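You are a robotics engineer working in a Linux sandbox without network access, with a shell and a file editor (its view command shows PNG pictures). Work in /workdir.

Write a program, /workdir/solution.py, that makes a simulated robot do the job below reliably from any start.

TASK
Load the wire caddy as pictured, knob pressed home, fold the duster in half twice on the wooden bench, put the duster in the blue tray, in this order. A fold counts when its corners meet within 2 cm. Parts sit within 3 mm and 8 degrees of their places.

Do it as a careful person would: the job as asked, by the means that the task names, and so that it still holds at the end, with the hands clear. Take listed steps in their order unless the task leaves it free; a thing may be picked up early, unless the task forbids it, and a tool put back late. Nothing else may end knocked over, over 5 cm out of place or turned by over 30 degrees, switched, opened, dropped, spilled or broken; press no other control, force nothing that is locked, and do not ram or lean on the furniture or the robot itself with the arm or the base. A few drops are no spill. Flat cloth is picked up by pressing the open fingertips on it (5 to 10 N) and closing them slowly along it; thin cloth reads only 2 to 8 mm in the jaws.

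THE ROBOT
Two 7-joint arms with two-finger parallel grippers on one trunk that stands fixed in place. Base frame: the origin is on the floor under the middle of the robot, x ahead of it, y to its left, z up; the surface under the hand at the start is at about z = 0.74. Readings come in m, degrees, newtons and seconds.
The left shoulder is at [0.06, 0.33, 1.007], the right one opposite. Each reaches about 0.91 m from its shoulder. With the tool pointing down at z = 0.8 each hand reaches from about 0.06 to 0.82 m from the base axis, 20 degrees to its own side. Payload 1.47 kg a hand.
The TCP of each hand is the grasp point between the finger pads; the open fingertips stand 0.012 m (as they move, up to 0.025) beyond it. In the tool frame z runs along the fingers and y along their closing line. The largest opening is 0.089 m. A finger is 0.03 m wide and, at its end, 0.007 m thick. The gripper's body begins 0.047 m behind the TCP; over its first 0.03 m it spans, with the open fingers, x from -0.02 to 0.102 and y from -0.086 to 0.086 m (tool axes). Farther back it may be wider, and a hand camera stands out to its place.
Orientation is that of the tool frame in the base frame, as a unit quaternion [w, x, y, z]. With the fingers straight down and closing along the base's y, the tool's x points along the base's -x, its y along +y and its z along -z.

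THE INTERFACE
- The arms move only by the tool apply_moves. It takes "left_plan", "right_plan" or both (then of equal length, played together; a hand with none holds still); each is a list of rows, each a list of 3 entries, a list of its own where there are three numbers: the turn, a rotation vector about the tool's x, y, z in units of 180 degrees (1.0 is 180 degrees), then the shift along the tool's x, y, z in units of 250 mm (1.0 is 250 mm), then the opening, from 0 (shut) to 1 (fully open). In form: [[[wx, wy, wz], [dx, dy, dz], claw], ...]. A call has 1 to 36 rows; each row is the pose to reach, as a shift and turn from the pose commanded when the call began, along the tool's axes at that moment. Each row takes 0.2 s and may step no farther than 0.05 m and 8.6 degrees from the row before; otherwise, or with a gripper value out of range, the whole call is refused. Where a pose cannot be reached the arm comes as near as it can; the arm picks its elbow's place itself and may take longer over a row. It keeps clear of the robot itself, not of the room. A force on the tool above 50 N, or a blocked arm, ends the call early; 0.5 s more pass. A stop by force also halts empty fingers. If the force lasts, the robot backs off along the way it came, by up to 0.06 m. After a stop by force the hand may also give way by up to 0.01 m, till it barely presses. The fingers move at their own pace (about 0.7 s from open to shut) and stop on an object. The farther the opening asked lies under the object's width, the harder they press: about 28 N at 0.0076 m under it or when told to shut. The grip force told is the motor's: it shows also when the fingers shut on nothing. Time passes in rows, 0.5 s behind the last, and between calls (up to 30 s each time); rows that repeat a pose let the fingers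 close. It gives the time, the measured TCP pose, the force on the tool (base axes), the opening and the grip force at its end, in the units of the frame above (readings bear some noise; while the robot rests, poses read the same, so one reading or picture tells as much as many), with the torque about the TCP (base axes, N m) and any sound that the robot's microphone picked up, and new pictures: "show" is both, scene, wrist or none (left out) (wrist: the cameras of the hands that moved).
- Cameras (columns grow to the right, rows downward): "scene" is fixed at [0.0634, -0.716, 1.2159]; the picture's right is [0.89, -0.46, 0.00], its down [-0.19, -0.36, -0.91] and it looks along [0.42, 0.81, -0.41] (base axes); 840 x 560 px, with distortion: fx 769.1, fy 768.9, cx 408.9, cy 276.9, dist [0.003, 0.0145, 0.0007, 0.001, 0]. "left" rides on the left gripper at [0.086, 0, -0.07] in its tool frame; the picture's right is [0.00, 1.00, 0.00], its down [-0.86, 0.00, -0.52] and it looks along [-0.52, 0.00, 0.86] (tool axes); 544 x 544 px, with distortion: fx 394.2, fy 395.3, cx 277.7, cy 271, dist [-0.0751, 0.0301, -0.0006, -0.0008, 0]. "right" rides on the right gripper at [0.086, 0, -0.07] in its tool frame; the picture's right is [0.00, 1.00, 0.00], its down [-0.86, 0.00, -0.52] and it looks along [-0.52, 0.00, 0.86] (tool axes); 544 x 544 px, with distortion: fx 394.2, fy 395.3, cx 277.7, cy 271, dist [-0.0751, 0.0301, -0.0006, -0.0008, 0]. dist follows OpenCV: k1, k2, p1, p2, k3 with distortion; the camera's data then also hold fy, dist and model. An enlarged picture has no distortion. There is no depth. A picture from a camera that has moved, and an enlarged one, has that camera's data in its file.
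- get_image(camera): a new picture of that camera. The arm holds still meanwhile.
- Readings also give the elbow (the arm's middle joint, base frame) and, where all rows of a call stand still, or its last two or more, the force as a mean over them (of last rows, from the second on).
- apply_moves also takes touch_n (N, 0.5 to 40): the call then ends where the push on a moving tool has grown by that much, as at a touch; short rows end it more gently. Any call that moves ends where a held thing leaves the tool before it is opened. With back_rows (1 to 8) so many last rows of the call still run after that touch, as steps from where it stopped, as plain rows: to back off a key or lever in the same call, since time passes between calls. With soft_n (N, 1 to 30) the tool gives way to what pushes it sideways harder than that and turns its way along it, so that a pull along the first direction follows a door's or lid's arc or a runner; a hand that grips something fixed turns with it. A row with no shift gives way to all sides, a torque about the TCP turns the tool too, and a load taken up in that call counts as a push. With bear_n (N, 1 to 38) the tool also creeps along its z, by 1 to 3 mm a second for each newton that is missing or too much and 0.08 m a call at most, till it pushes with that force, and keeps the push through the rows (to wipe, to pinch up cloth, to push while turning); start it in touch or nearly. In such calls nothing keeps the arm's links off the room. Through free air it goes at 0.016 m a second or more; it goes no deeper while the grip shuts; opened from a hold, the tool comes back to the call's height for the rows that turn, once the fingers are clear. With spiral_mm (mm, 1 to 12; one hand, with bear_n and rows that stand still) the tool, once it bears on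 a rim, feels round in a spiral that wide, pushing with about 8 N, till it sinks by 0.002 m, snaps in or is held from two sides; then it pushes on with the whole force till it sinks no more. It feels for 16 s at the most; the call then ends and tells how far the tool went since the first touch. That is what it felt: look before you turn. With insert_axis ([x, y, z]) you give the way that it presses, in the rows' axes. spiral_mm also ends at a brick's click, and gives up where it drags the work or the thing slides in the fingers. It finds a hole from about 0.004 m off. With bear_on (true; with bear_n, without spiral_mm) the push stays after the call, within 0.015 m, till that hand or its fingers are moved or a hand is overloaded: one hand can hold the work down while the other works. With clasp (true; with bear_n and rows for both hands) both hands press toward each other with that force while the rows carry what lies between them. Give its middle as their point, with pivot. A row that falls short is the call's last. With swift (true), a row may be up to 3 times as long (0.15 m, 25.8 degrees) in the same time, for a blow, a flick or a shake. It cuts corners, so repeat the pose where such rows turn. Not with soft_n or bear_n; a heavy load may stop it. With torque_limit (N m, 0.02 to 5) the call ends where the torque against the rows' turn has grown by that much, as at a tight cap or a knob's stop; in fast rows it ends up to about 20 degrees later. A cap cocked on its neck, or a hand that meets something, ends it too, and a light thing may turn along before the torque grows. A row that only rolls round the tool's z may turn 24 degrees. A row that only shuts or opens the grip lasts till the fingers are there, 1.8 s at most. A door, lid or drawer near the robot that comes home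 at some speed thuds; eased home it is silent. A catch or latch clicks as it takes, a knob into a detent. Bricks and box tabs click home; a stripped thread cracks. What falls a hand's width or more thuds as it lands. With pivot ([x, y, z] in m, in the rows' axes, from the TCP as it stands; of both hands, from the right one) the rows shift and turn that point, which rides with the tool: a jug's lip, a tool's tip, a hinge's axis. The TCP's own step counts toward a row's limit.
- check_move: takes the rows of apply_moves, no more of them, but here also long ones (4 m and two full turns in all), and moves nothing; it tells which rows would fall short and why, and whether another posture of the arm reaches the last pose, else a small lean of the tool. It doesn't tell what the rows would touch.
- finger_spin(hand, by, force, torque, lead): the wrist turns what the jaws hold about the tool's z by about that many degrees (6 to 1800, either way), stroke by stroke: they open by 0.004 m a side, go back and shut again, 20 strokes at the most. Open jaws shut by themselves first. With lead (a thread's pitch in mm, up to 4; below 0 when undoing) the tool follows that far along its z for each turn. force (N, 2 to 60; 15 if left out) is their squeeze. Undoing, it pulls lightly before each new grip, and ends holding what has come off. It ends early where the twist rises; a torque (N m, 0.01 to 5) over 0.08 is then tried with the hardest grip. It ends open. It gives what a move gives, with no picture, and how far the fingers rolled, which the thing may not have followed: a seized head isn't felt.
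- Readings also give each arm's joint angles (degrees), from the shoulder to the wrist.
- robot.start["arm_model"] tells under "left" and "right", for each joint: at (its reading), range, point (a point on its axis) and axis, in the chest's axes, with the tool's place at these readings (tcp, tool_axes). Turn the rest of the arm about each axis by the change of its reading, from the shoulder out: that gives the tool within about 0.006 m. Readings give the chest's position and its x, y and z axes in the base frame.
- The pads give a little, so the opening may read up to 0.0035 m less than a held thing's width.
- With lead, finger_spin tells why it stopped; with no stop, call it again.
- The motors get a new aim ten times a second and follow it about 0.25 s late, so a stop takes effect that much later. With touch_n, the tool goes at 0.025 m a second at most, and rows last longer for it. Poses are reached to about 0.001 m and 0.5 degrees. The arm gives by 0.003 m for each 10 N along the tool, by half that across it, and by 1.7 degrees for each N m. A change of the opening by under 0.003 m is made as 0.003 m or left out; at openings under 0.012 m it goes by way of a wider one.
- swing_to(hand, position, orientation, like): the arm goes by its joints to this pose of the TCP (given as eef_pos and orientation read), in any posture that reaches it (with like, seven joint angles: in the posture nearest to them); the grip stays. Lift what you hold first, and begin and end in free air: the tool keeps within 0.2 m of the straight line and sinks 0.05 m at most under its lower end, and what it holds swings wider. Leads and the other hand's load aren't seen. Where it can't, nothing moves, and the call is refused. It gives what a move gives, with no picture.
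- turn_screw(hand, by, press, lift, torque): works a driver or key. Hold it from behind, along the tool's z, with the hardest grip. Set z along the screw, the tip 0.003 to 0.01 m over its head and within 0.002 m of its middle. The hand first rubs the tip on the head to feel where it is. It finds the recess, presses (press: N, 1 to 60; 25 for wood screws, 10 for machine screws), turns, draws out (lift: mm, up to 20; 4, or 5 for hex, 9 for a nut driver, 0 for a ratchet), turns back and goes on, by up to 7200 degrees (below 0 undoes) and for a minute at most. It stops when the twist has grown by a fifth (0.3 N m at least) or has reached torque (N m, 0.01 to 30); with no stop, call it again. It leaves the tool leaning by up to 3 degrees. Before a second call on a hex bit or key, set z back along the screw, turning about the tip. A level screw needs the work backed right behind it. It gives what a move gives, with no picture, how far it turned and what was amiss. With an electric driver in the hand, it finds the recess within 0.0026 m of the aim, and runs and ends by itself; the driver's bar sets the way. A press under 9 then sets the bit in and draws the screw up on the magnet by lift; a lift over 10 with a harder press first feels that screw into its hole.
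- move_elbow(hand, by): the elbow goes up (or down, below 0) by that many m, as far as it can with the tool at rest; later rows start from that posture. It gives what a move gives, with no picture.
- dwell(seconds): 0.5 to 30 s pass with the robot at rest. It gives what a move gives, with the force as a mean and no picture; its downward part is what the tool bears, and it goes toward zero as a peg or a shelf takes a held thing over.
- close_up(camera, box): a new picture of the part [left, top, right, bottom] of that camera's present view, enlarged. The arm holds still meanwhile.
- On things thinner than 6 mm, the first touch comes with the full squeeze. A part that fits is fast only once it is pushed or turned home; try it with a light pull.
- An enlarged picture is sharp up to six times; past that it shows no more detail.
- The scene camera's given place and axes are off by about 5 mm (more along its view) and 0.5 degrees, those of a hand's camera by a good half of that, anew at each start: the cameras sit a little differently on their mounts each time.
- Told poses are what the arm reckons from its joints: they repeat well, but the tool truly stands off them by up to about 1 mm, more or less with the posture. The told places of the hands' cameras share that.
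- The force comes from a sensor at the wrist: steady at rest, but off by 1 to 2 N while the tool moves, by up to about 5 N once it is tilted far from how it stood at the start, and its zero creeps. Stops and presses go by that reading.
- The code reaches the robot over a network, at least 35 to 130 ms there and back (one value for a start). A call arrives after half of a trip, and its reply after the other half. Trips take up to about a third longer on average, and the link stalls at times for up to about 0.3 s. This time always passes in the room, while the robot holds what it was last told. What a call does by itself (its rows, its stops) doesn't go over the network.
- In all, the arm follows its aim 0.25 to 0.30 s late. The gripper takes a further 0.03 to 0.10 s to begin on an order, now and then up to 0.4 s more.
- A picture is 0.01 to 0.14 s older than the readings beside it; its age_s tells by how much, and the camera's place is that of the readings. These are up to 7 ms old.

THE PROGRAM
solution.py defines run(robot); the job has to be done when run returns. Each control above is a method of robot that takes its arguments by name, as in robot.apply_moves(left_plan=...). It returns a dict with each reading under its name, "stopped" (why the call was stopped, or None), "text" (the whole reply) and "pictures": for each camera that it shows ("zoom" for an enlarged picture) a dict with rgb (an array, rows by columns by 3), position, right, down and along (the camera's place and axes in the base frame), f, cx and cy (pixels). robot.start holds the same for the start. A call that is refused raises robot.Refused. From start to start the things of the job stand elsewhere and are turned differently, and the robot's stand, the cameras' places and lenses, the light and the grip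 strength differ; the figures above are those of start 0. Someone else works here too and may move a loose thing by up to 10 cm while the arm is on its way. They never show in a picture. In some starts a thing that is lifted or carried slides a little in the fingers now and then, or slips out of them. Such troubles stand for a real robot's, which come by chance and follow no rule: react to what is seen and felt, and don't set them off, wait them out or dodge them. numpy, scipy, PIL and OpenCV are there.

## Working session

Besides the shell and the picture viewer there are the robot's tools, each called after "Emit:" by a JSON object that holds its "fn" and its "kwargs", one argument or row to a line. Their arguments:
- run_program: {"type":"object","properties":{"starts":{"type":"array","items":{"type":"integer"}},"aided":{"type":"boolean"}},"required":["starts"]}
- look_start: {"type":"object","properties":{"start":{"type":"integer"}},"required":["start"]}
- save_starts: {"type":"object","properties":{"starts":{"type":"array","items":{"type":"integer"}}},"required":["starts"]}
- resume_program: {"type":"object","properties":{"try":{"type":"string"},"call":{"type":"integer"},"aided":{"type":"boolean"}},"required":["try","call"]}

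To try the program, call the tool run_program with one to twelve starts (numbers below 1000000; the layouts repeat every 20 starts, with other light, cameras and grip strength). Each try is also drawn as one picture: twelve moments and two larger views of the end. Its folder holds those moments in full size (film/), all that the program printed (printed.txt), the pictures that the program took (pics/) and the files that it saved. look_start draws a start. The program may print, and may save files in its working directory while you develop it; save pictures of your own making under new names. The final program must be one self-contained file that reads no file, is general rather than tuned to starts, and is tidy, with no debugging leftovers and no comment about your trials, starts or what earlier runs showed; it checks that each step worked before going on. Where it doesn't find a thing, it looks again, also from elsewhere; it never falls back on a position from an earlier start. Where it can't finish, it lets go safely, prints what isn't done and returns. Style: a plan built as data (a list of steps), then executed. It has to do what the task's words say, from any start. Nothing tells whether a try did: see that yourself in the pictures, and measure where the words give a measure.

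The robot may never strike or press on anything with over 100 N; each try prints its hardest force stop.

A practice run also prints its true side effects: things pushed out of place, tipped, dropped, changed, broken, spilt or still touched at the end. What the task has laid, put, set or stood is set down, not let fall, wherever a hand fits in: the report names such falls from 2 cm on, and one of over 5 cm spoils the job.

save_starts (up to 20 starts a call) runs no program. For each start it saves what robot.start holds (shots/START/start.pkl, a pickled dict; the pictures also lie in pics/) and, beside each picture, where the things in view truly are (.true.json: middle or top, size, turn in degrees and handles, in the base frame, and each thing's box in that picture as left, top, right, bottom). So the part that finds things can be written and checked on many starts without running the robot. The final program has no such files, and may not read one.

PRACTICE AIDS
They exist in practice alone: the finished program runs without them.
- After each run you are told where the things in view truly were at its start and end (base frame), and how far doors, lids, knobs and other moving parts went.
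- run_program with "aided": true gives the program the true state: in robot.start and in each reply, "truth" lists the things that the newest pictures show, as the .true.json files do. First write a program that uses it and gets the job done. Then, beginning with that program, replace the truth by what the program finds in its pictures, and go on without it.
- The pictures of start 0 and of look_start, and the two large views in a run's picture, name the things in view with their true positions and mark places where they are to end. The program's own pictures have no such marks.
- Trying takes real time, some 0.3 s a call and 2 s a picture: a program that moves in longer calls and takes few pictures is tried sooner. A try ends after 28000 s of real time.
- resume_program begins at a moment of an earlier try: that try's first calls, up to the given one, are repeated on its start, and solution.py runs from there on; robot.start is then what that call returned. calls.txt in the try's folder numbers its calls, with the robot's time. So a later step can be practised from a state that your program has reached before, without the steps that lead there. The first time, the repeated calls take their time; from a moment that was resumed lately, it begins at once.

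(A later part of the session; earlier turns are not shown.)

Emit:
{"fn": "run_program", "kwargs": {
  "starts": [260,261,266,270,276,264,268,269,262,263,265,267],
  "aided": true
}}

```text
start 260: the program ran to its end; ended at 219 s after 98 calls; force stops 0; side effects: none; picture: runs/040_start260/film.png
truly, at the start (base frame, m): wire reel middle [0.408, 0.529, 0.763], turned -90.0 degrees; wire reel middle [0.424, 0.344, 0.763], turned -171.0 degrees; wire reel middle [0.281, 0.517, 0.76], turned -162.0 degrees; wire reel middle [0.398, 0.469, 0.763], turned -6.0 degrees; wire reel middle [0.321, 0.338, 0.763], turned 103.0 degrees; wire reel middle [0.328, 0.445, 0.763], turned -90.0 degrees; top bar middle [0.469, 0.467, 0.758], turned -90.0 degrees; knob middle [0.355, 0.397, 0.759], turned -98.0 degrees; duster middle [0.46, 0.151, 0.758], its own corners [[0.4, 0.165, 0.743], [0.442, 0.083, 0.743], [0.553, 0.069, 0.743], [0.481, 0.3, 0.746]], 44% lying open; wooden bench top [0.645, 0.165, 0.74], turned -90.0 degrees; wire caddy board middle [0.44, 0.445, 0.748], turned -90.0 degrees; wire caddy leaflet middle [0.725, 0.152, 0.873], turned -89.0 degrees; red plug middle [0.519, 0.626, 0.746], turned -1.0 degrees; wire caddy middle [0.545, 0.445, 0.793], turned -90.0 degrees; red plug middle [0.561, 0.626, 0.746], turned -179.0 degrees; blue tray middle [0.39, -0.197, 0.752], turned -88.0 degrees
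truly, at the end (base frame, m): wire reel middle [0.408, 0.529, 0.763], turned -90.0 degrees; wire reel middle [0.424, 0.344, 0.763], turned -171.0 degrees; wire reel middle [0.281, 0.517, 0.76], turned -162.0 degrees; wire reel middle [0.398, 0.469, 0.763], turned -6.0 degrees; wire reel middle [0.321, 0.338, 0.763], turned 103.0 degrees; wire reel middle [0.328, 0.445, 0.763], turned -90.0 degrees; top bar middle [0.469, 0.467, 0.758], turned -90.0 degrees; knob middle [0.355, 0.397, 0.759], turned -98.0 degrees; duster middle [0.388, -0.192, 0.756], its own corners [[0.328, -0.248, 0.765], [0.326, -0.255, 0.747], [0.326, -0.26, 0.752], [0.327, -0.26, 0.762]], 27% lying open; wooden bench top [0.645, 0.165, 0.74], turned -90.0 degrees; blue tray top [0.39, -0.197, 0.744], turned -88.0 degrees; wire caddy board middle [0.44, 0.445, 0.748], turned -90.0 degrees; wire caddy middle [0.545, 0.445, 0.793], turned -90.0 degrees; red plug middle [0.519, 0.626, 0.746], turned -1.0 degrees; red plug middle [0.561, 0.626, 0.746], turned -179.0 degrees; blue tray middle [0.39, -0.197, 0.752], turned -88.0 degrees
The caddy is loaded, and the duster lies folded in the tray.

start 261: the program ran to its end; ended at 166 s after 81 calls; force stops 0; side effects: none; picture: runs/040_start261/film.png
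truly, at the start (base frame, m): wire reel middle [0.408, 0.429, 0.763], turned -90.0 degrees; wire reel middle [0.449, 0.491, 0.759], turned -2.0 degrees; wire reel middle [0.279, 0.463, 0.759], turned -16.0 degrees; wire reel middle [0.408, 0.345, 0.763], turned -90.0 degrees; wire reel middle [0.373, 0.247, 0.763], turned 178.0 degrees; wire reel middle [0.299, 0.364, 0.763], turned 95.0 degrees; top bar middle [0.469, 0.367, 0.758], turned -90.0 degrees; knob middle [0.365, 0.489, 0.75], turned 2.0 degrees; duster middle [0.46, 0.051, 0.758], its own corners [[0.4, 0.065, 0.743], [0.442, -0.017, 0.743], [0.553, -0.031, 0.743], [0.481, 0.2, 0.746]], 44% lying open; wooden bench top [0.645, 0.065, 0.74], turned -90.0 degrees; blue tray top [0.398, -0.299, 0.744], turned -88.0 degrees; wire caddy leaflet middle [0.707, 0.031, 0.873], turned -90.0 degrees; red plug middle [0.519, 0.526, 0.746], turned -1.0 degrees; wire caddy board middle [0.44, 0.345, 0.748], turned -90.0 degrees; wire caddy middle [0.545, 0.345, 0.793], turned -90.0 degrees; red plug middle [0.561, 0.526, 0.746], turned -179.0 degrees
truly, at the end (base frame, m): wire reel middle [0.408, 0.429, 0.763], turned -90.0 degrees; wire reel middle [0.449, 0.491, 0.759], turned -2.0 degrees; wire reel middle [0.279, 0.463, 0.759], turned -16.0 degrees; wire reel middle [0.408, 0.345, 0.763], turned -90.0 degrees; wire reel middle [0.373, 0.247, 0.763], turned 178.0 degrees; wire reel middle [0.299, 0.364, 0.763], turned 95.0 degrees; top bar middle [0.469, 0.367, 0.758], turned -90.0 degrees; knob middle [0.365, 0.489, 0.75], turned 2.0 degrees; duster middle [0.398, -0.296, 0.756], its own corners [[0.337, -0.35, 0.767], [0.334, -0.354, 0.747], [0.333, -0.36, 0.752], [0.333, -0.361, 0.764]], 27% lying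 open; wooden bench top [0.645, 0.065, 0.74], turned -90.0 degrees; blue tray top [0.398, -0.299, 0.744], turned -88.0 degrees; wire caddy board middle [0.44, 0.345, 0.748], turned -90.0 degrees; blue tray middle [0.398, -0.299, 0.752], turned -88.0 degrees; red plug middle [0.519, 0.526, 0.746], turned -1.0 degrees; wire caddy middle [0.545, 0.345, 0.793], turned -90.0 degrees; red plug middle [0.561, 0.526, 0.746], turned -179.0 degrees
The caddy is loaded, and the duster lies folded in the tray.

start 266: the program ran to its end; ended at 214 s after 97 calls; force stops 0; side effects: none; picture: runs/040_start266/film.png
truly, at the start (base frame, m): wire reel middle [0.408, 0.529, 0.763], turned -90.0 degrees; wire reel middle [0.432, 0.345, 0.763], turned -145.0 degrees; wire reel middle [0.342, 0.588, 0.76], turned -42.0 degrees; wire reel middle [0.408, 0.445, 0.763], turned -90.0 degrees; wire reel middle [0.299, 0.357, 0.763], turned 57.0 degrees; wire reel middle [0.317, 0.469, 0.763], turned -100.0 degrees; top bar middle [0.469, 0.467, 0.758], turned -90.0 degrees; knob middle [0.522, 0.316, 0.759], turned 46.0 degrees; duster middle [0.46, 0.151, 0.758], its own corners [[0.4, 0.165, 0.743], [0.442, 0.083, 0.743], [0.553, 0.069, 0.743], [0.481, 0.3, 0.746]], 44% lying open; wooden bench top [0.645, 0.165, 0.74], turned -90.0 degrees; blue tray top [0.383, -0.193, 0.744], turned -92.0 degrees; wire caddy board middle [0.44, 0.445, 0.748], turned -90.0 degrees; wire caddy middle [0.545, 0.445, 0.793], turned -90.0 degrees; red plug middle [0.519, 0.626, 0.746], turned -1.0 degrees; blue tray middle [0.383, -0.193, 0.752], turned -92.0 degrees; red plug middle [0.561, 0.626, 0.746], turned -179.0 degrees
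truly, at the end (base frame, m): wire reel middle [0.408, 0.529, 0.763], turned -90.0 degrees; wire reel middle [0.432, 0.345, 0.763], turned -145.0 degrees; wire reel middle [0.342, 0.588, 0.76], turned -42.0 degrees; wire reel middle [0.408, 0.445, 0.763], turned -90.0 degrees; wire reel middle [0.299, 0.357, 0.763], turned 57.0 degrees; wire reel middle [0.317, 0.469, 0.763], turned -100.0 degrees; top bar middle [0.469, 0.467, 0.758], turned -90.0 degrees; knob middle [0.522, 0.316, 0.759], turned 46.0 degrees; duster middle [0.384, -0.189, 0.756], its own corners [[0.317, -0.239, 0.768], [0.32, -0.251, 0.748], [0.316, -0.25, 0.753], [0.317, -0.252, 0.764]], 26% lying open; wooden bench top [0.645, 0.165, 0.74], turned -90.0 degrees; blue tray top [0.383, -0.193, 0.744], turned -92.0 degrees; wire caddy board middle [0.44, 0.445, 0.748], turned -90.0 degrees; wire caddy middle [0.545, 0.445, 0.793], turned -90.0 degrees; red plug middle [0.519, 0.626, 0.746], turned -1.0 degrees; red plug middle [0.561, 0.626, 0.746], turned -179.0 degrees; blue tray middle [0.383, -0.193, 0.752], turned -92.0 degrees
The caddy is loaded, and the duster lies folded in the tray.

start 270: the program ran to its end; ended at 197 s after 95 calls; force stops 0; side effects: none; picture: runs/040_start270/film.png
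truly, at the start (base frame, m): wire reel middle [0.359, 0.479, 0.763], turned 135.0 degrees; wire reel middle [0.41, 0.251, 0.76], turned -88.0 degrees; wire reel middle [0.279, 0.477, 0.759], turned 161.0 degrees; wire reel middle [0.408, 0.395, 0.763], turned -90.0 degrees; wire reel middle [0.341, 0.263, 0.763], turned -77.0 degrees; wire reel middle [0.293, 0.404, 0.763], turned -11.0 degrees; top bar middle [0.469, 0.417, 0.758], turned -90.0 degrees; knob middle [0.407, 0.343, 0.759], turned -69.0 degrees; duster middle [0.457, 0.132, 0.758], its own corners [[0.397, 0.146, 0.743], [0.443, 0.068, 0.743], [0.548, 0.047, 0.746], [0.481, 0.271, 0.769]], 46% lying open; wooden bench top [0.645, 0.115, 0.74], turned -90.0 degrees; wire caddy board middle [0.44, 0.395, 0.748], turned -90.0 degrees; wire caddy middle [0.545, 0.395, 0.793], turned -90.0 degrees; wire caddy leaflet middle [0.714, 0.116, 0.873], turned -91.0 degrees; red plug middle [0.519, 0.576, 0.746], turned -1.0 degrees; red plug middle [0.561, 0.576, 0.746], turned -179.0 degrees; black plug middle [0.594, 0.576, 0.746], turned -1.0 degrees
truly, at the end (base frame, m): wire reel middle [0.359, 0.479, 0.763], turned 135.0 degrees; wire reel middle [0.41, 0.251, 0.76], turned -88.0 degrees; wire reel middle [0.279, 0.477, 0.759], turned 161.0 degrees; wire reel middle [0.408, 0.395, 0.763], turned -90.0 degrees; wire reel middle [0.341, 0.264, 0.763], turned -77.0 degrees; wire reel middle [0.293, 0.404, 0.763], turned -11.0 degrees; top bar middle [0.469, 0.417, 0.758], turned -90.0 degrees; knob middle [0.407, 0.343, 0.759], turned -69.0 degrees; duster middle [0.382, -0.246, 0.756], its own corners [[0.315, -0.298, 0.765], [0.318, -0.306, 0.747], [0.318, -0.308, 0.752], [0.317, -0.311, 0.76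]], 27% lying open; blue tray top [0.382, -0.254, 0.744], turned -88.0 degrees; wire caddy board middle [0.44, 0.395, 0.748], turned -90.0 degrees; wire caddy middle [0.545, 0.395, 0.793], turned -90.0 degrees; red plug middle [0.519, 0.576, 0.746], turned -1.0 degrees; blue tray middle [0.382, -0.254, 0.752], turned -88.0 degrees; red plug middle [0.561, 0.576, 0.746], turned -179.0 degrees; black plug middle [0.594, 0.576, 0.746], turned -1.0 degrees
The caddy is loaded, and the duster lies folded in the tray.

start 276: the program ran to its end; ended at 171 s after 82 calls; force stops 0; side effects: none; picture: runs/040_start276/film.png
truly, at the start (base frame, m): wire reel middle [0.413, 0.399, 0.763], turned 27.0 degrees; wire reel middle [0.408, 0.211, 0.763], turned -90.0 degrees; wire reel middle [0.296, 0.421, 0.763], turned 31.0 degrees; wire reel middle [0.408, 0.295, 0.763], turned -90.0 degrees; wire reel middle [0.299, 0.178, 0.763], turned 179.0 degrees; wire reel middle [0.304, 0.275, 0.763], turned 57.0 degrees; top bar middle [0.469, 0.317, 0.758], turned -90.0 degrees; knob middle [0.469, 0.187, 0.759], turned -90.0 degrees; duster middle [0.46, 0.001, 0.758], its own corners [[0.4, 0.015, 0.743], [0.442, -0.067, 0.743], [0.553, -0.081, 0.743], [0.481, 0.15, 0.746]], 44% lying open; wooden bench top [0.645, 0.015, 0.74], turned -90.0 degrees; wire caddy leaflet middle [0.717, 0.006, 0.873], turned -91.0 degrees; wire caddy board middle [0.44, 0.295, 0.748], turned -90.0 degrees; wire caddy middle [0.545, 0.295, 0.793], turned -90.0 degrees; red plug middle [0.519, 0.476, 0.746], turned -1.0 degrees; red plug middle [0.561, 0.476, 0.746], turned -179.0 degrees
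truly, at the end (base frame, m): wire reel middle [0.413, 0.399, 0.763], turned 27.0 degrees; wire reel middle [0.408, 0.211, 0.763], turned -90.0 degrees; wire reel middle [0.296, 0.421, 0.763], turned 31.0 degrees; wire reel middle [0.408, 0.295, 0.763], turned -90.0 degrees; wire reel middle [0.299, 0.178, 0.763], turned 179.0 degrees; wire reel middle [0.304, 0.275, 0.763], turned 57.0 degrees; top bar middle [0.469, 0.317, 0.758], turned -90.0 degrees; knob middle [0.469, 0.187, 0.759], turned -90.0 degrees; duster middle [0.403, -0.369, 0.756], its own corners [[0.336, -0.422, 0.765], [0.338, -0.427, 0.747], [0.34, -0.433, 0.752], [0.34, -0.436, 0.76]], 27% lying open; wooden bench top [0.645, 0.015, 0.74], turned -90.0 degrees; blue tray top [0.404, -0.377, 0.744], turned -90.0 degrees; blue tray middle [0.404, -0.377, 0.752], turned -90.0 degrees; red plug middle [0.519, 0.476, 0.746], turned -1.0 degrees; wire caddy board middle [0.44, 0.295, 0.748], turned -90.0 degrees; red plug middle [0.561, 0.476, 0.746], turned -179.0 degrees; red lead middle [0.54, 0.558, 0.743]
The caddy is loaded, and the duster lies folded in the tray.

start 264: the program ran to its end; ended at 374 s after 168 calls; force stops 0; side effects: none; picture: runs/040_start264/film.png
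truly, at the start (base frame, m): wire reel middle [0.436, 0.418, 0.763], turned -5.0 degrees; wire reel middle [0.477, 0.221, 0.763], turned -101.0 degrees; wire reel middle [0.347, 0.419, 0.763], turned 162.0 degrees; wire reel middle [0.458, 0.345, 0.763], turned -90.0 degrees; wire reel middle [0.354, 0.275, 0.763], turned 32.0 degrees; wire reel middle [0.378, 0.345, 0.763], turned -90.0 degrees; top bar middle [0.528, 0.438, 0.758], turned 96.0 degrees; knob middle [0.37, 0.19, 0.75], turned -174.0 degrees; duster middle [0.51, 0.051, 0.758], its own corners [[0.45, 0.065, 0.743], [0.492, -0.017, 0.743], [0.603, -0.031, 0.743], [0.531, 0.2, 0.746]], 44% lying open; wooden bench top [0.695, 0.065, 0.74], turned -90.0 degrees; blue tray top [0.434, -0.298, 0.744], turned -89.0 degrees; wire caddy leaflet middle [0.771, 0.066, 0.873], turned -89.0 degrees; blue tray middle [0.434, -0.298, 0.752], turned -89.0 degrees; wire caddy board middle [0.49, 0.345, 0.748], turned -90.0 degrees; red plug middle [0.569, 0.526, 0.746], turned -1.0 degrees; red plug middle [0.611, 0.526, 0.746], turned -179.0 degrees
truly, at the end (base frame, m): wire reel middle [0.436, 0.418, 0.763], turned -5.0 degrees; wire reel middle [0.477, 0.221, 0.763], turned -101.0 degrees; wire reel middle [0.347, 0.419, 0.763], turned 162.0 degrees; wire reel middle [0.458, 0.345, 0.763], turned -90.0 degrees; wire reel middle [0.354, 0.275, 0.763], turned 32.0 degrees; wire reel middle [0.378, 0.345, 0.763], turned -90.0 degrees; top bar middle [0.528, 0.438, 0.758], turned 96.0 degrees; knob middle [0.37, 0.19, 0.75], turned -174.0 degrees; duster middle [0.433, -0.295, 0.756], its own corners [[0.367, -0.35, 0.765], [0.37, -0.36, 0.747], [0.372, -0.359, 0.753], [0.375, -0.365, 0.761]], 26% lying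 open; wooden bench top [0.695, 0.065, 0.74], turned -90.0 degrees; blue tray top [0.434, -0.298, 0.744], turned -89.0 degrees; blue tray middle [0.434, -0.298, 0.752], turned -89.0 degrees; wire caddy board middle [0.49, 0.345, 0.748], turned -90.0 degrees; red plug middle [0.569, 0.526, 0.746], turned -1.0 degrees; wire caddy middle [0.595, 0.345, 0.793], turned -90.0 degrees; red plug middle [0.611, 0.526, 0.746], turned -179.0 degrees
The caddy is loaded, and the duster lies folded in the tray.

start 268: the program ran to its end; ended at 509 s after 261 calls; force stops 0; side effects: none; picture: runs/040_start268/film.png
truly, at the start (base frame, m): wire reel middle [0.434, 0.523, 0.763], turned 167.0 degrees; wire reel middle [0.458, 0.361, 0.763], turned -90.0 degrees; wire reel middle [0.361, 0.521, 0.763], turned -57.0 degrees; wire reel middle [0.417, 0.437, 0.763], turned 59.0 degrees; wire reel middle [0.351, 0.323, 0.763], turned -3.0 degrees; wire reel middle [0.346, 0.447, 0.763], turned 24.0 degrees; top bar middle [0.519, 0.467, 0.758], turned -90.0 degrees; knob middle [0.499, 0.3, 0.75], turned 0.0 degrees; duster middle [0.51, 0.151, 0.758], its own corners [[0.45, 0.165, 0.743], [0.492, 0.083, 0.743], [0.603, 0.069, 0.743], [0.531, 0.3, 0.746]], 44% lying open; wooden bench top [0.695, 0.165, 0.74], turned -90.0 degrees; blue tray top [0.442, -0.215, 0.744], turned -101.0 degrees; wire caddy board middle [0.49, 0.445, 0.748], turned -90.0 degrees; wire caddy middle [0.595, 0.445, 0.793], turned -90.0 degrees; blue tray middle [0.442, -0.215, 0.752], turned -101.0 degrees
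truly, at the end (base frame, m): wire reel middle [0.434, 0.523, 0.763], turned 167.0 degrees; wire reel middle [0.458, 0.361, 0.763], turned -90.0 degrees; wire reel middle [0.361, 0.521, 0.763], turned -57.0 degrees; wire reel middle [0.417, 0.437, 0.763], turned 59.0 degrees; wire reel middle [0.351, 0.323, 0.763], turned -3.0 degrees; wire reel middle [0.346, 0.447, 0.763], turned 24.0 degrees; top bar middle [0.519, 0.467, 0.758], turned -90.0 degrees; knob middle [0.499, 0.3, 0.75], turned 0.0 degrees; duster middle [0.446, -0.208, 0.756], its own corners [[0.381, -0.267, 0.759], [0.37, -0.251, 0.764], [0.364, -0.257, 0.747], [0.373, -0.261, 0.754]], 27% lying open; wooden bench top [0.695, 0.165, 0.74], turned -90.0 degrees; blue tray top [0.442, -0.215, 0.744], turned -101.0 degrees; wire caddy board middle [0.49, 0.445, 0.748], turned -90.0 degrees; wire caddy middle [0.595, 0.445, 0.793], turned -90.0 degrees; blue tray middle [0.442, -0.215, 0.752], turned -101.0 degrees; red plug middle [0.569, 0.626, 0.746], turned -1.0 degrees; red plug middle [0.611, 0.626, 0.746], turned -179.0 degrees
The caddy is loaded, and the duster lies folded in the tray.

start 269: the program ran to its end; ended at 520 s after 216 calls; force stops 0; side effects: none; picture: runs/040_start269/film.png
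truly, at the start (base frame, m): wire reel middle [0.437, 0.402, 0.763], turned -177.0 degrees; wire reel middle [0.458, 0.211, 0.763], turned -90.0 degrees; wire reel middle [0.366, 0.177, 0.763], turned 5.0 degrees; wire reel middle [0.458, 0.295, 0.763], turned -90.0 degrees; wire reel middle [0.523, 0.179, 0.763], turned 102.0 degrees; wire reel middle [0.33, 0.297, 0.76], turned 25.0 degrees; top bar middle [0.519, 0.317, 0.758], turned -90.0 degrees; knob middle [0.505, 0.422, 0.759], turned 176.0 degrees; duster middle [0.51, 0.001, 0.758], its own corners [[0.45, 0.015, 0.743], [0.492, -0.067, 0.743], [0.603, -0.081, 0.743], [0.531, 0.15, 0.746]], 44% lying open; wooden bench top [0.695, 0.015, 0.74], turned -90.0 degrees; blue tray top [0.436, -0.348, 0.744], turned -90.0 degrees; wire caddy board middle [0.49, 0.295, 0.748], turned -90.0 degrees; blue tray middle [0.436, -0.348, 0.752], turned -90.0 degrees; wire caddy leaflet middle [0.773, -0.01, 0.873], turned -90.0 degrees; wire caddy middle [0.595, 0.295, 0.793], turned -90.0 degrees; red plug middle [0.569, 0.476, 0.746], turned -1.0 degrees
truly, at the end (base frame, m): wire reel middle [0.437, 0.402, 0.763], turned -177.0 degrees; wire reel middle [0.458, 0.211, 0.763], turned -90.0 degrees; wire reel middle [0.366, 0.177, 0.763], turned 5.0 degrees; wire reel middle [0.458, 0.295, 0.763], turned -90.0 degrees; wire reel middle [0.523, 0.179, 0.763], turned 102.0 degrees; wire reel middle [0.33, 0.297, 0.76], turned 25.0 degrees; top bar middle [0.519, 0.317, 0.758], turned -90.0 degrees; knob middle [0.505, 0.422, 0.759], turned 176.0 degrees; duster middle [0.437, -0.344, 0.756], its own corners [[0.38, -0.412, 0.747], [0.378, -0.418, 0.752], [0.378, -0.414, 0.761], [0.383, -0.4, 0.767]], 27%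 lying open; wooden bench top [0.695, 0.015, 0.74], turned -90.0 degrees; blue tray top [0.436, -0.347, 0.744], turned -90.0 degrees; blue tray middle [0.436, -0.347, 0.752], turned -90.0 degrees; wire caddy board middle [0.49, 0.295, 0.748], turned -90.0 degrees; red plug middle [0.569, 0.476, 0.746], turned -1.0 degrees; red lead middle [0.59, 0.558, 0.743]; red plug middle [0.611, 0.476, 0.746], turned -179.0 degrees
The caddy is loaded, and the duster lies folded in the tray.

start 262: the program ran to its end; ended at 363 s after 145 calls; force stops 0; side effects: none; picture: runs/040_start262/film.png
truly, at the start (base frame, m): wire reel middle [0.493, 0.552, 0.763], turned 86.0 degrees; wire reel middle [0.492, 0.314, 0.763], turned -177.0 degrees; wire reel middle [0.428, 0.529, 0.763], turned -90.0 degrees; wire reel middle [0.508, 0.445, 0.763], turned -90.0 degrees; wire reel middle [0.383, 0.305, 0.76], turned 54.0 degrees; wire reel middle [0.433, 0.409, 0.763], turned 26.0 degrees; top bar middle [0.569, 0.467, 0.758], turned -90.0 degrees; knob middle [0.564, 0.361, 0.759], turned -54.0 degrees; duster middle [0.56, 0.151, 0.758], its own corners [[0.5, 0.165, 0.743], [0.542, 0.083, 0.743], [0.653, 0.069, 0.743], [0.581, 0.3, 0.746]], 44% lying open; wooden bench top [0.745, 0.165, 0.74], turned -90.0 degrees; blue tray top [0.508, -0.216, 0.744], turned -90.0 degrees; wire caddy board middle [0.54, 0.445, 0.748], turned -90.0 degrees; blue tray middle [0.508, -0.216, 0.752], turned -90.0 degrees; wire caddy leaflet middle [0.824, 0.125, 0.873], turned -91.0 degrees; wire caddy middle [0.645, 0.445, 0.793], turned -90.0 degrees; red plug middle [0.619, 0.626, 0.746], turned -1.0 degrees
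truly, at the end (base frame, m): wire reel middle [0.493, 0.552, 0.763], turned 86.0 degrees; wire reel middle [0.492, 0.314, 0.763], turned -177.0 degrees; wire reel middle [0.428, 0.529, 0.763], turned -90.0 degrees; wire reel middle [0.508, 0.445, 0.763], turned -90.0 degrees; wire reel middle [0.383, 0.305, 0.76], turned 54.0 degrees; wire reel middle [0.433, 0.409, 0.763], turned 26.0 degrees; top bar middle [0.569, 0.467, 0.758], turned -90.0 degrees; knob middle [0.564, 0.361, 0.759], turned -54.0 degrees; duster middle [0.509, -0.208, 0.757], its own corners [[0.443, -0.278, 0.747], [0.447, -0.259, 0.77], [0.461, -0.283, 0.759], [0.451, -0.278, 0.756]], 27% lying open; wooden bench top [0.745, 0.165, 0.74], turned -90.0 degrees; blue tray top [0.508, -0.216, 0.744], turned -90.0 degrees; wire caddy board middle [0.54, 0.445, 0.748], turned -90.0 degrees; wire caddy middle [0.645, 0.445, 0.793], turned -90.0 degrees; blue tray middle [0.508, -0.216, 0.752], turned -90.0 degrees; red plug middle [0.619, 0.626, 0.746], turned -1.0 degrees
The caddy is loaded, and the duster lies folded in the tray.

start 263: the program ran to its end; ended at 225 s after 106 calls; force stops 0; side effects: none; picture: runs/040_start263/film.png
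truly, at the start (base frame, m): wire reel middle [0.463, 0.492, 0.763], turned 175.0 degrees; wire reel middle [0.508, 0.311, 0.763], turned -90.0 degrees; wire reel middle [0.379, 0.515, 0.759], turned 121.0 degrees; wire reel middle [0.508, 0.395, 0.763], turned -90.0 degrees; wire reel middle [0.432, 0.283, 0.763], turned -178.0 degrees; wire reel middle [0.381, 0.372, 0.76], turned 90.0 degrees; top bar middle [0.569, 0.417, 0.758], turned -90.0 degrees; knob middle [0.381, 0.433, 0.75], turned -89.0 degrees; duster middle [0.56, 0.101, 0.758], its own corners [[0.5, 0.115, 0.743], [0.542, 0.033, 0.743], [0.653, 0.019, 0.743], [0.581, 0.25, 0.746]], 44% lying open; wooden bench top [0.745, 0.115, 0.74], turned -90.0 degrees; blue tray top [0.481, -0.267, 0.744], turned -93.0 degrees; wire caddy board middle [0.54, 0.395, 0.748], turned -90.0 degrees; blue tray middle [0.481, -0.267, 0.752], turned -93.0 degrees; red plug middle [0.619, 0.576, 0.746], turned -1.0 degrees; wire caddy middle [0.645, 0.395, 0.793], turned -90.0 degrees; wire caddy leaflet middle [0.825, 0.08, 0.873], turned -87.0 degrees
truly, at the end (base frame, m): wire reel middle [0.463, 0.492, 0.763], turned 175.0 degrees; wire reel middle [0.508, 0.311, 0.763], turned -90.0 degrees; wire reel middle [0.379, 0.515, 0.759], turned 121.0 degrees; wire reel middle [0.508, 0.395, 0.763], turned -90.0 degrees; wire reel middle [0.432, 0.283, 0.763], turned -178.0 degrees; wire reel middle [0.381, 0.372, 0.76], turned 90.0 degrees; top bar middle [0.569, 0.417, 0.758], turned -90.0 degrees; knob middle [0.381, 0.433, 0.75], turned -89.0 degrees; duster middle [0.483, -0.263, 0.756], its own corners [[0.427, -0.331, 0.759], [0.415, -0.317, 0.763], [0.413, -0.323, 0.747], [0.421, -0.327, 0.752]],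 26% lying open; wooden bench top [0.745, 0.115, 0.74], turned -90.0 degrees; blue tray top [0.481, -0.267, 0.744], turned -93.0 degrees; wire caddy board middle [0.54, 0.395, 0.748], turned -90.0 degrees; blue tray middle [0.481, -0.267, 0.752], turned -93.0 degrees; red plug middle [0.619, 0.576, 0.746], turned -1.0 degrees; wire caddy middle [0.645, 0.395, 0.793], turned -90.0 degrees; red plug middle [0.661, 0.576, 0.746], turned -179.0 degrees
The caddy is loaded, and the duster lies folded in the tray.

start 265: the program ran to its end; ended at 686 s after 262 calls; force stops 0; side effects: none; picture: runs/040_start265/film.png
truly, at the start (base frame, m): wire reel middle [0.489, 0.395, 0.763], turned -171.0 degrees; wire reel middle [0.508, 0.211, 0.763], turned -90.0 degrees; wire reel middle [0.404, 0.44, 0.76], turned -73.0 degrees; wire reel middle [0.498, 0.294, 0.763], turned 123.0 degrees; wire reel middle [0.415, 0.181, 0.763], turned -24.0 degrees; wire reel middle [0.409, 0.292, 0.763], turned -76.0 degrees; top bar middle [0.569, 0.317, 0.758], turned -90.0 degrees; knob middle [0.534, 0.151, 0.748], turned -110.0 degrees; duster middle [0.56, 0.001, 0.758], its own corners [[0.5, 0.015, 0.743], [0.542, -0.067, 0.743], [0.653, -0.081, 0.743], [0.581, 0.15, 0.746]], 44% lying open; wooden bench top [0.745, 0.015, 0.74], turned -90.0 degrees; blue tray top [0.494, -0.341, 0.744], turned -97.0 degrees; wire caddy board middle [0.54, 0.295, 0.748], turned -90.0 degrees; wire caddy leaflet middle [0.821, 0.001, 0.873], turned -91.0 degrees; blue tray middle [0.494, -0.341, 0.752], turned -97.0 degrees; wire caddy middle [0.645, 0.295, 0.793], turned -90.0 degrees
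truly, at the end (base frame, m): wire reel middle [0.489, 0.395, 0.763], turned -171.0 degrees; wire reel middle [0.508, 0.211, 0.763], turned -90.0 degrees; wire reel middle [0.404, 0.44, 0.76], turned -73.0 degrees; wire reel middle [0.498, 0.294, 0.763], turned 123.0 degrees; wire reel middle [0.415, 0.181, 0.763], turned -24.0 degrees; wire reel middle [0.409, 0.292, 0.763], turned -76.0 degrees; top bar middle [0.569, 0.317, 0.758], turned -90.0 degrees; knob middle [0.517, 0.144, 0.748], turned -110.0 degrees; duster middle [0.495, -0.335, 0.756], its own corners [[0.434, -0.398, 0.759], [0.422, -0.382, 0.763], [0.421, -0.392, 0.747], [0.432, -0.396, 0.752]], 27% lying open; wooden bench top [0.745, 0.015, 0.74], turned -90.0 degrees; blue tray top [0.494, -0.341, 0.744], turned -97.0 degrees; blue tray middle [0.494, -0.341, 0.752], turned -97.0 degrees; wire caddy board middle [0.54, 0.295, 0.748], turned -90.0 degrees; red plug middle [0.619, 0.476, 0.746], turned -1.0 degrees; red lead middle [0.64, 0.558, 0.743]; red plug middle [0.661, 0.476, 0.746], turned -179.0 degrees
The caddy is loaded, and the duster lies folded in the tray.

start 267: the program ran to its end; ended at 282 s after 139 calls; force stops 0; side effects: none; picture: runs/040_start267/film.png
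truly, at the start (base frame, m): wire reel middle [0.558, 0.529, 0.763], turned -90.0 degrees; wire reel middle [0.646, 0.299, 0.759], turned 176.0 degrees; wire reel middle [0.429, 0.582, 0.759], turned -40.0 degrees; wire reel middle [0.558, 0.445, 0.763], turned -90.0 degrees; wire reel middle [0.468, 0.299, 0.759], turned 143.0 degrees; wire reel middle [0.449, 0.454, 0.763], turned 35.0 degrees; top bar middle [0.619, 0.467, 0.758], turned -90.0 degrees; knob middle [0.529, 0.287, 0.75], turned 170.0 degrees; duster middle [0.61, 0.151, 0.758], its own corners [[0.55, 0.165, 0.743], [0.592, 0.083, 0.743], [0.704, 0.068, 0.743], [0.627, 0.282, 0.762]], 44% lying open; wooden bench top [0.795, 0.165, 0.74], turned -90.0 degrees; blue tray top [0.544, -0.212, 0.744], turned -94.0 degrees; wire caddy board middle [0.59, 0.445, 0.748], turned -90.0 degrees; blue tray middle [0.544, -0.212, 0.752], turned -94.0 degrees; wire caddy middle [0.695, 0.445, 0.793], turned -90.0 degrees; red plug middle [0.669, 0.626, 0.746], turned -1.0 degrees
truly, at the end (base frame, m): wire reel middle [0.558, 0.529, 0.763], turned -90.0 degrees; wire reel middle [0.646, 0.299, 0.759], turned 176.0 degrees; wire reel middle [0.429, 0.582, 0.759], turned -40.0 degrees; wire reel middle [0.558, 0.445, 0.763], turned -90.0 degrees; wire reel middle [0.468, 0.299, 0.759], turned 143.0 degrees; wire reel middle [0.449, 0.454, 0.763], turned 35.0 degrees; top bar middle [0.619, 0.467, 0.758], turned -90.0 degrees; knob middle [0.529, 0.287, 0.75], turned 171.0 degrees; duster middle [0.544, -0.206, 0.756], its own corners [[0.472, -0.249, 0.768], [0.479, -0.272, 0.756], [0.473, -0.261, 0.752], [0.479, -0.264, 0.747]], 26% lying open; wooden bench top [0.795, 0.165, 0.74], turned -90.0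 degrees; blue tray top [0.544, -0.212, 0.744], turned -94.0 degrees; wire caddy board middle [0.59, 0.445, 0.748], turned -90.0 degrees; blue tray middle [0.544, -0.212, 0.752], turned -94.0 degrees; wire caddy middle [0.695, 0.445, 0.793], turned -90.0 degrees
The caddy is loaded, and the duster lies folded in the tray.
```

```bash
cd /workdir/dev; ls; wc -l src/*; ls /workdir | head -50
```

```text
ba.pkl
ba.py
build.py
cs.py
data.py
exp.py
exp_fold2.py
exp_fold2b.py
f2.py
f3.py
f4.py
f5.py
fing.pkl
fingers_fit.py
fingers_fit2.py
g1.py
g2.py
h1.py
hook.py
hv.py
k1.py
k2.py
k3.py
k4.py
k5.py
k6.py
knobs.pkl
knobs_r.pkl
lg.py
lib0.py
mv.py
pk.py
pv.py
qs.py
rs.py
sm.py
sol.py
src
src_016
t1.py
t10.py
t11.py
t12.py
t13.py
t14.py
t15.py
t2.py
t3.py
t4.py
t5.py
t6.py
t7.py
t8.py
t9.py
v0.py
vw.py
x_e1.py
x_f2.py
x_m1.py
x_m2.py
x_m3.py
x_m4.py
x_m5.py
x_n1.py
x_r1.py
x_r2.py
x_s2.py
x_s3.py
x_scoop.py
x_t1.py
x_t2.py
x_t3.py
x_t3r.py
x_t4.py
zm.py
  151 src/10_geometry.py
  308 src/20_view.py
  223 src/30_find.py
  197 src/40_rig.py
  340 src/50_caddy.py
  543 src/60_duster.py
   60 src/70_run.py
 1822 total
dev
pics
runs
shots
solution.py
start0
tmp
```

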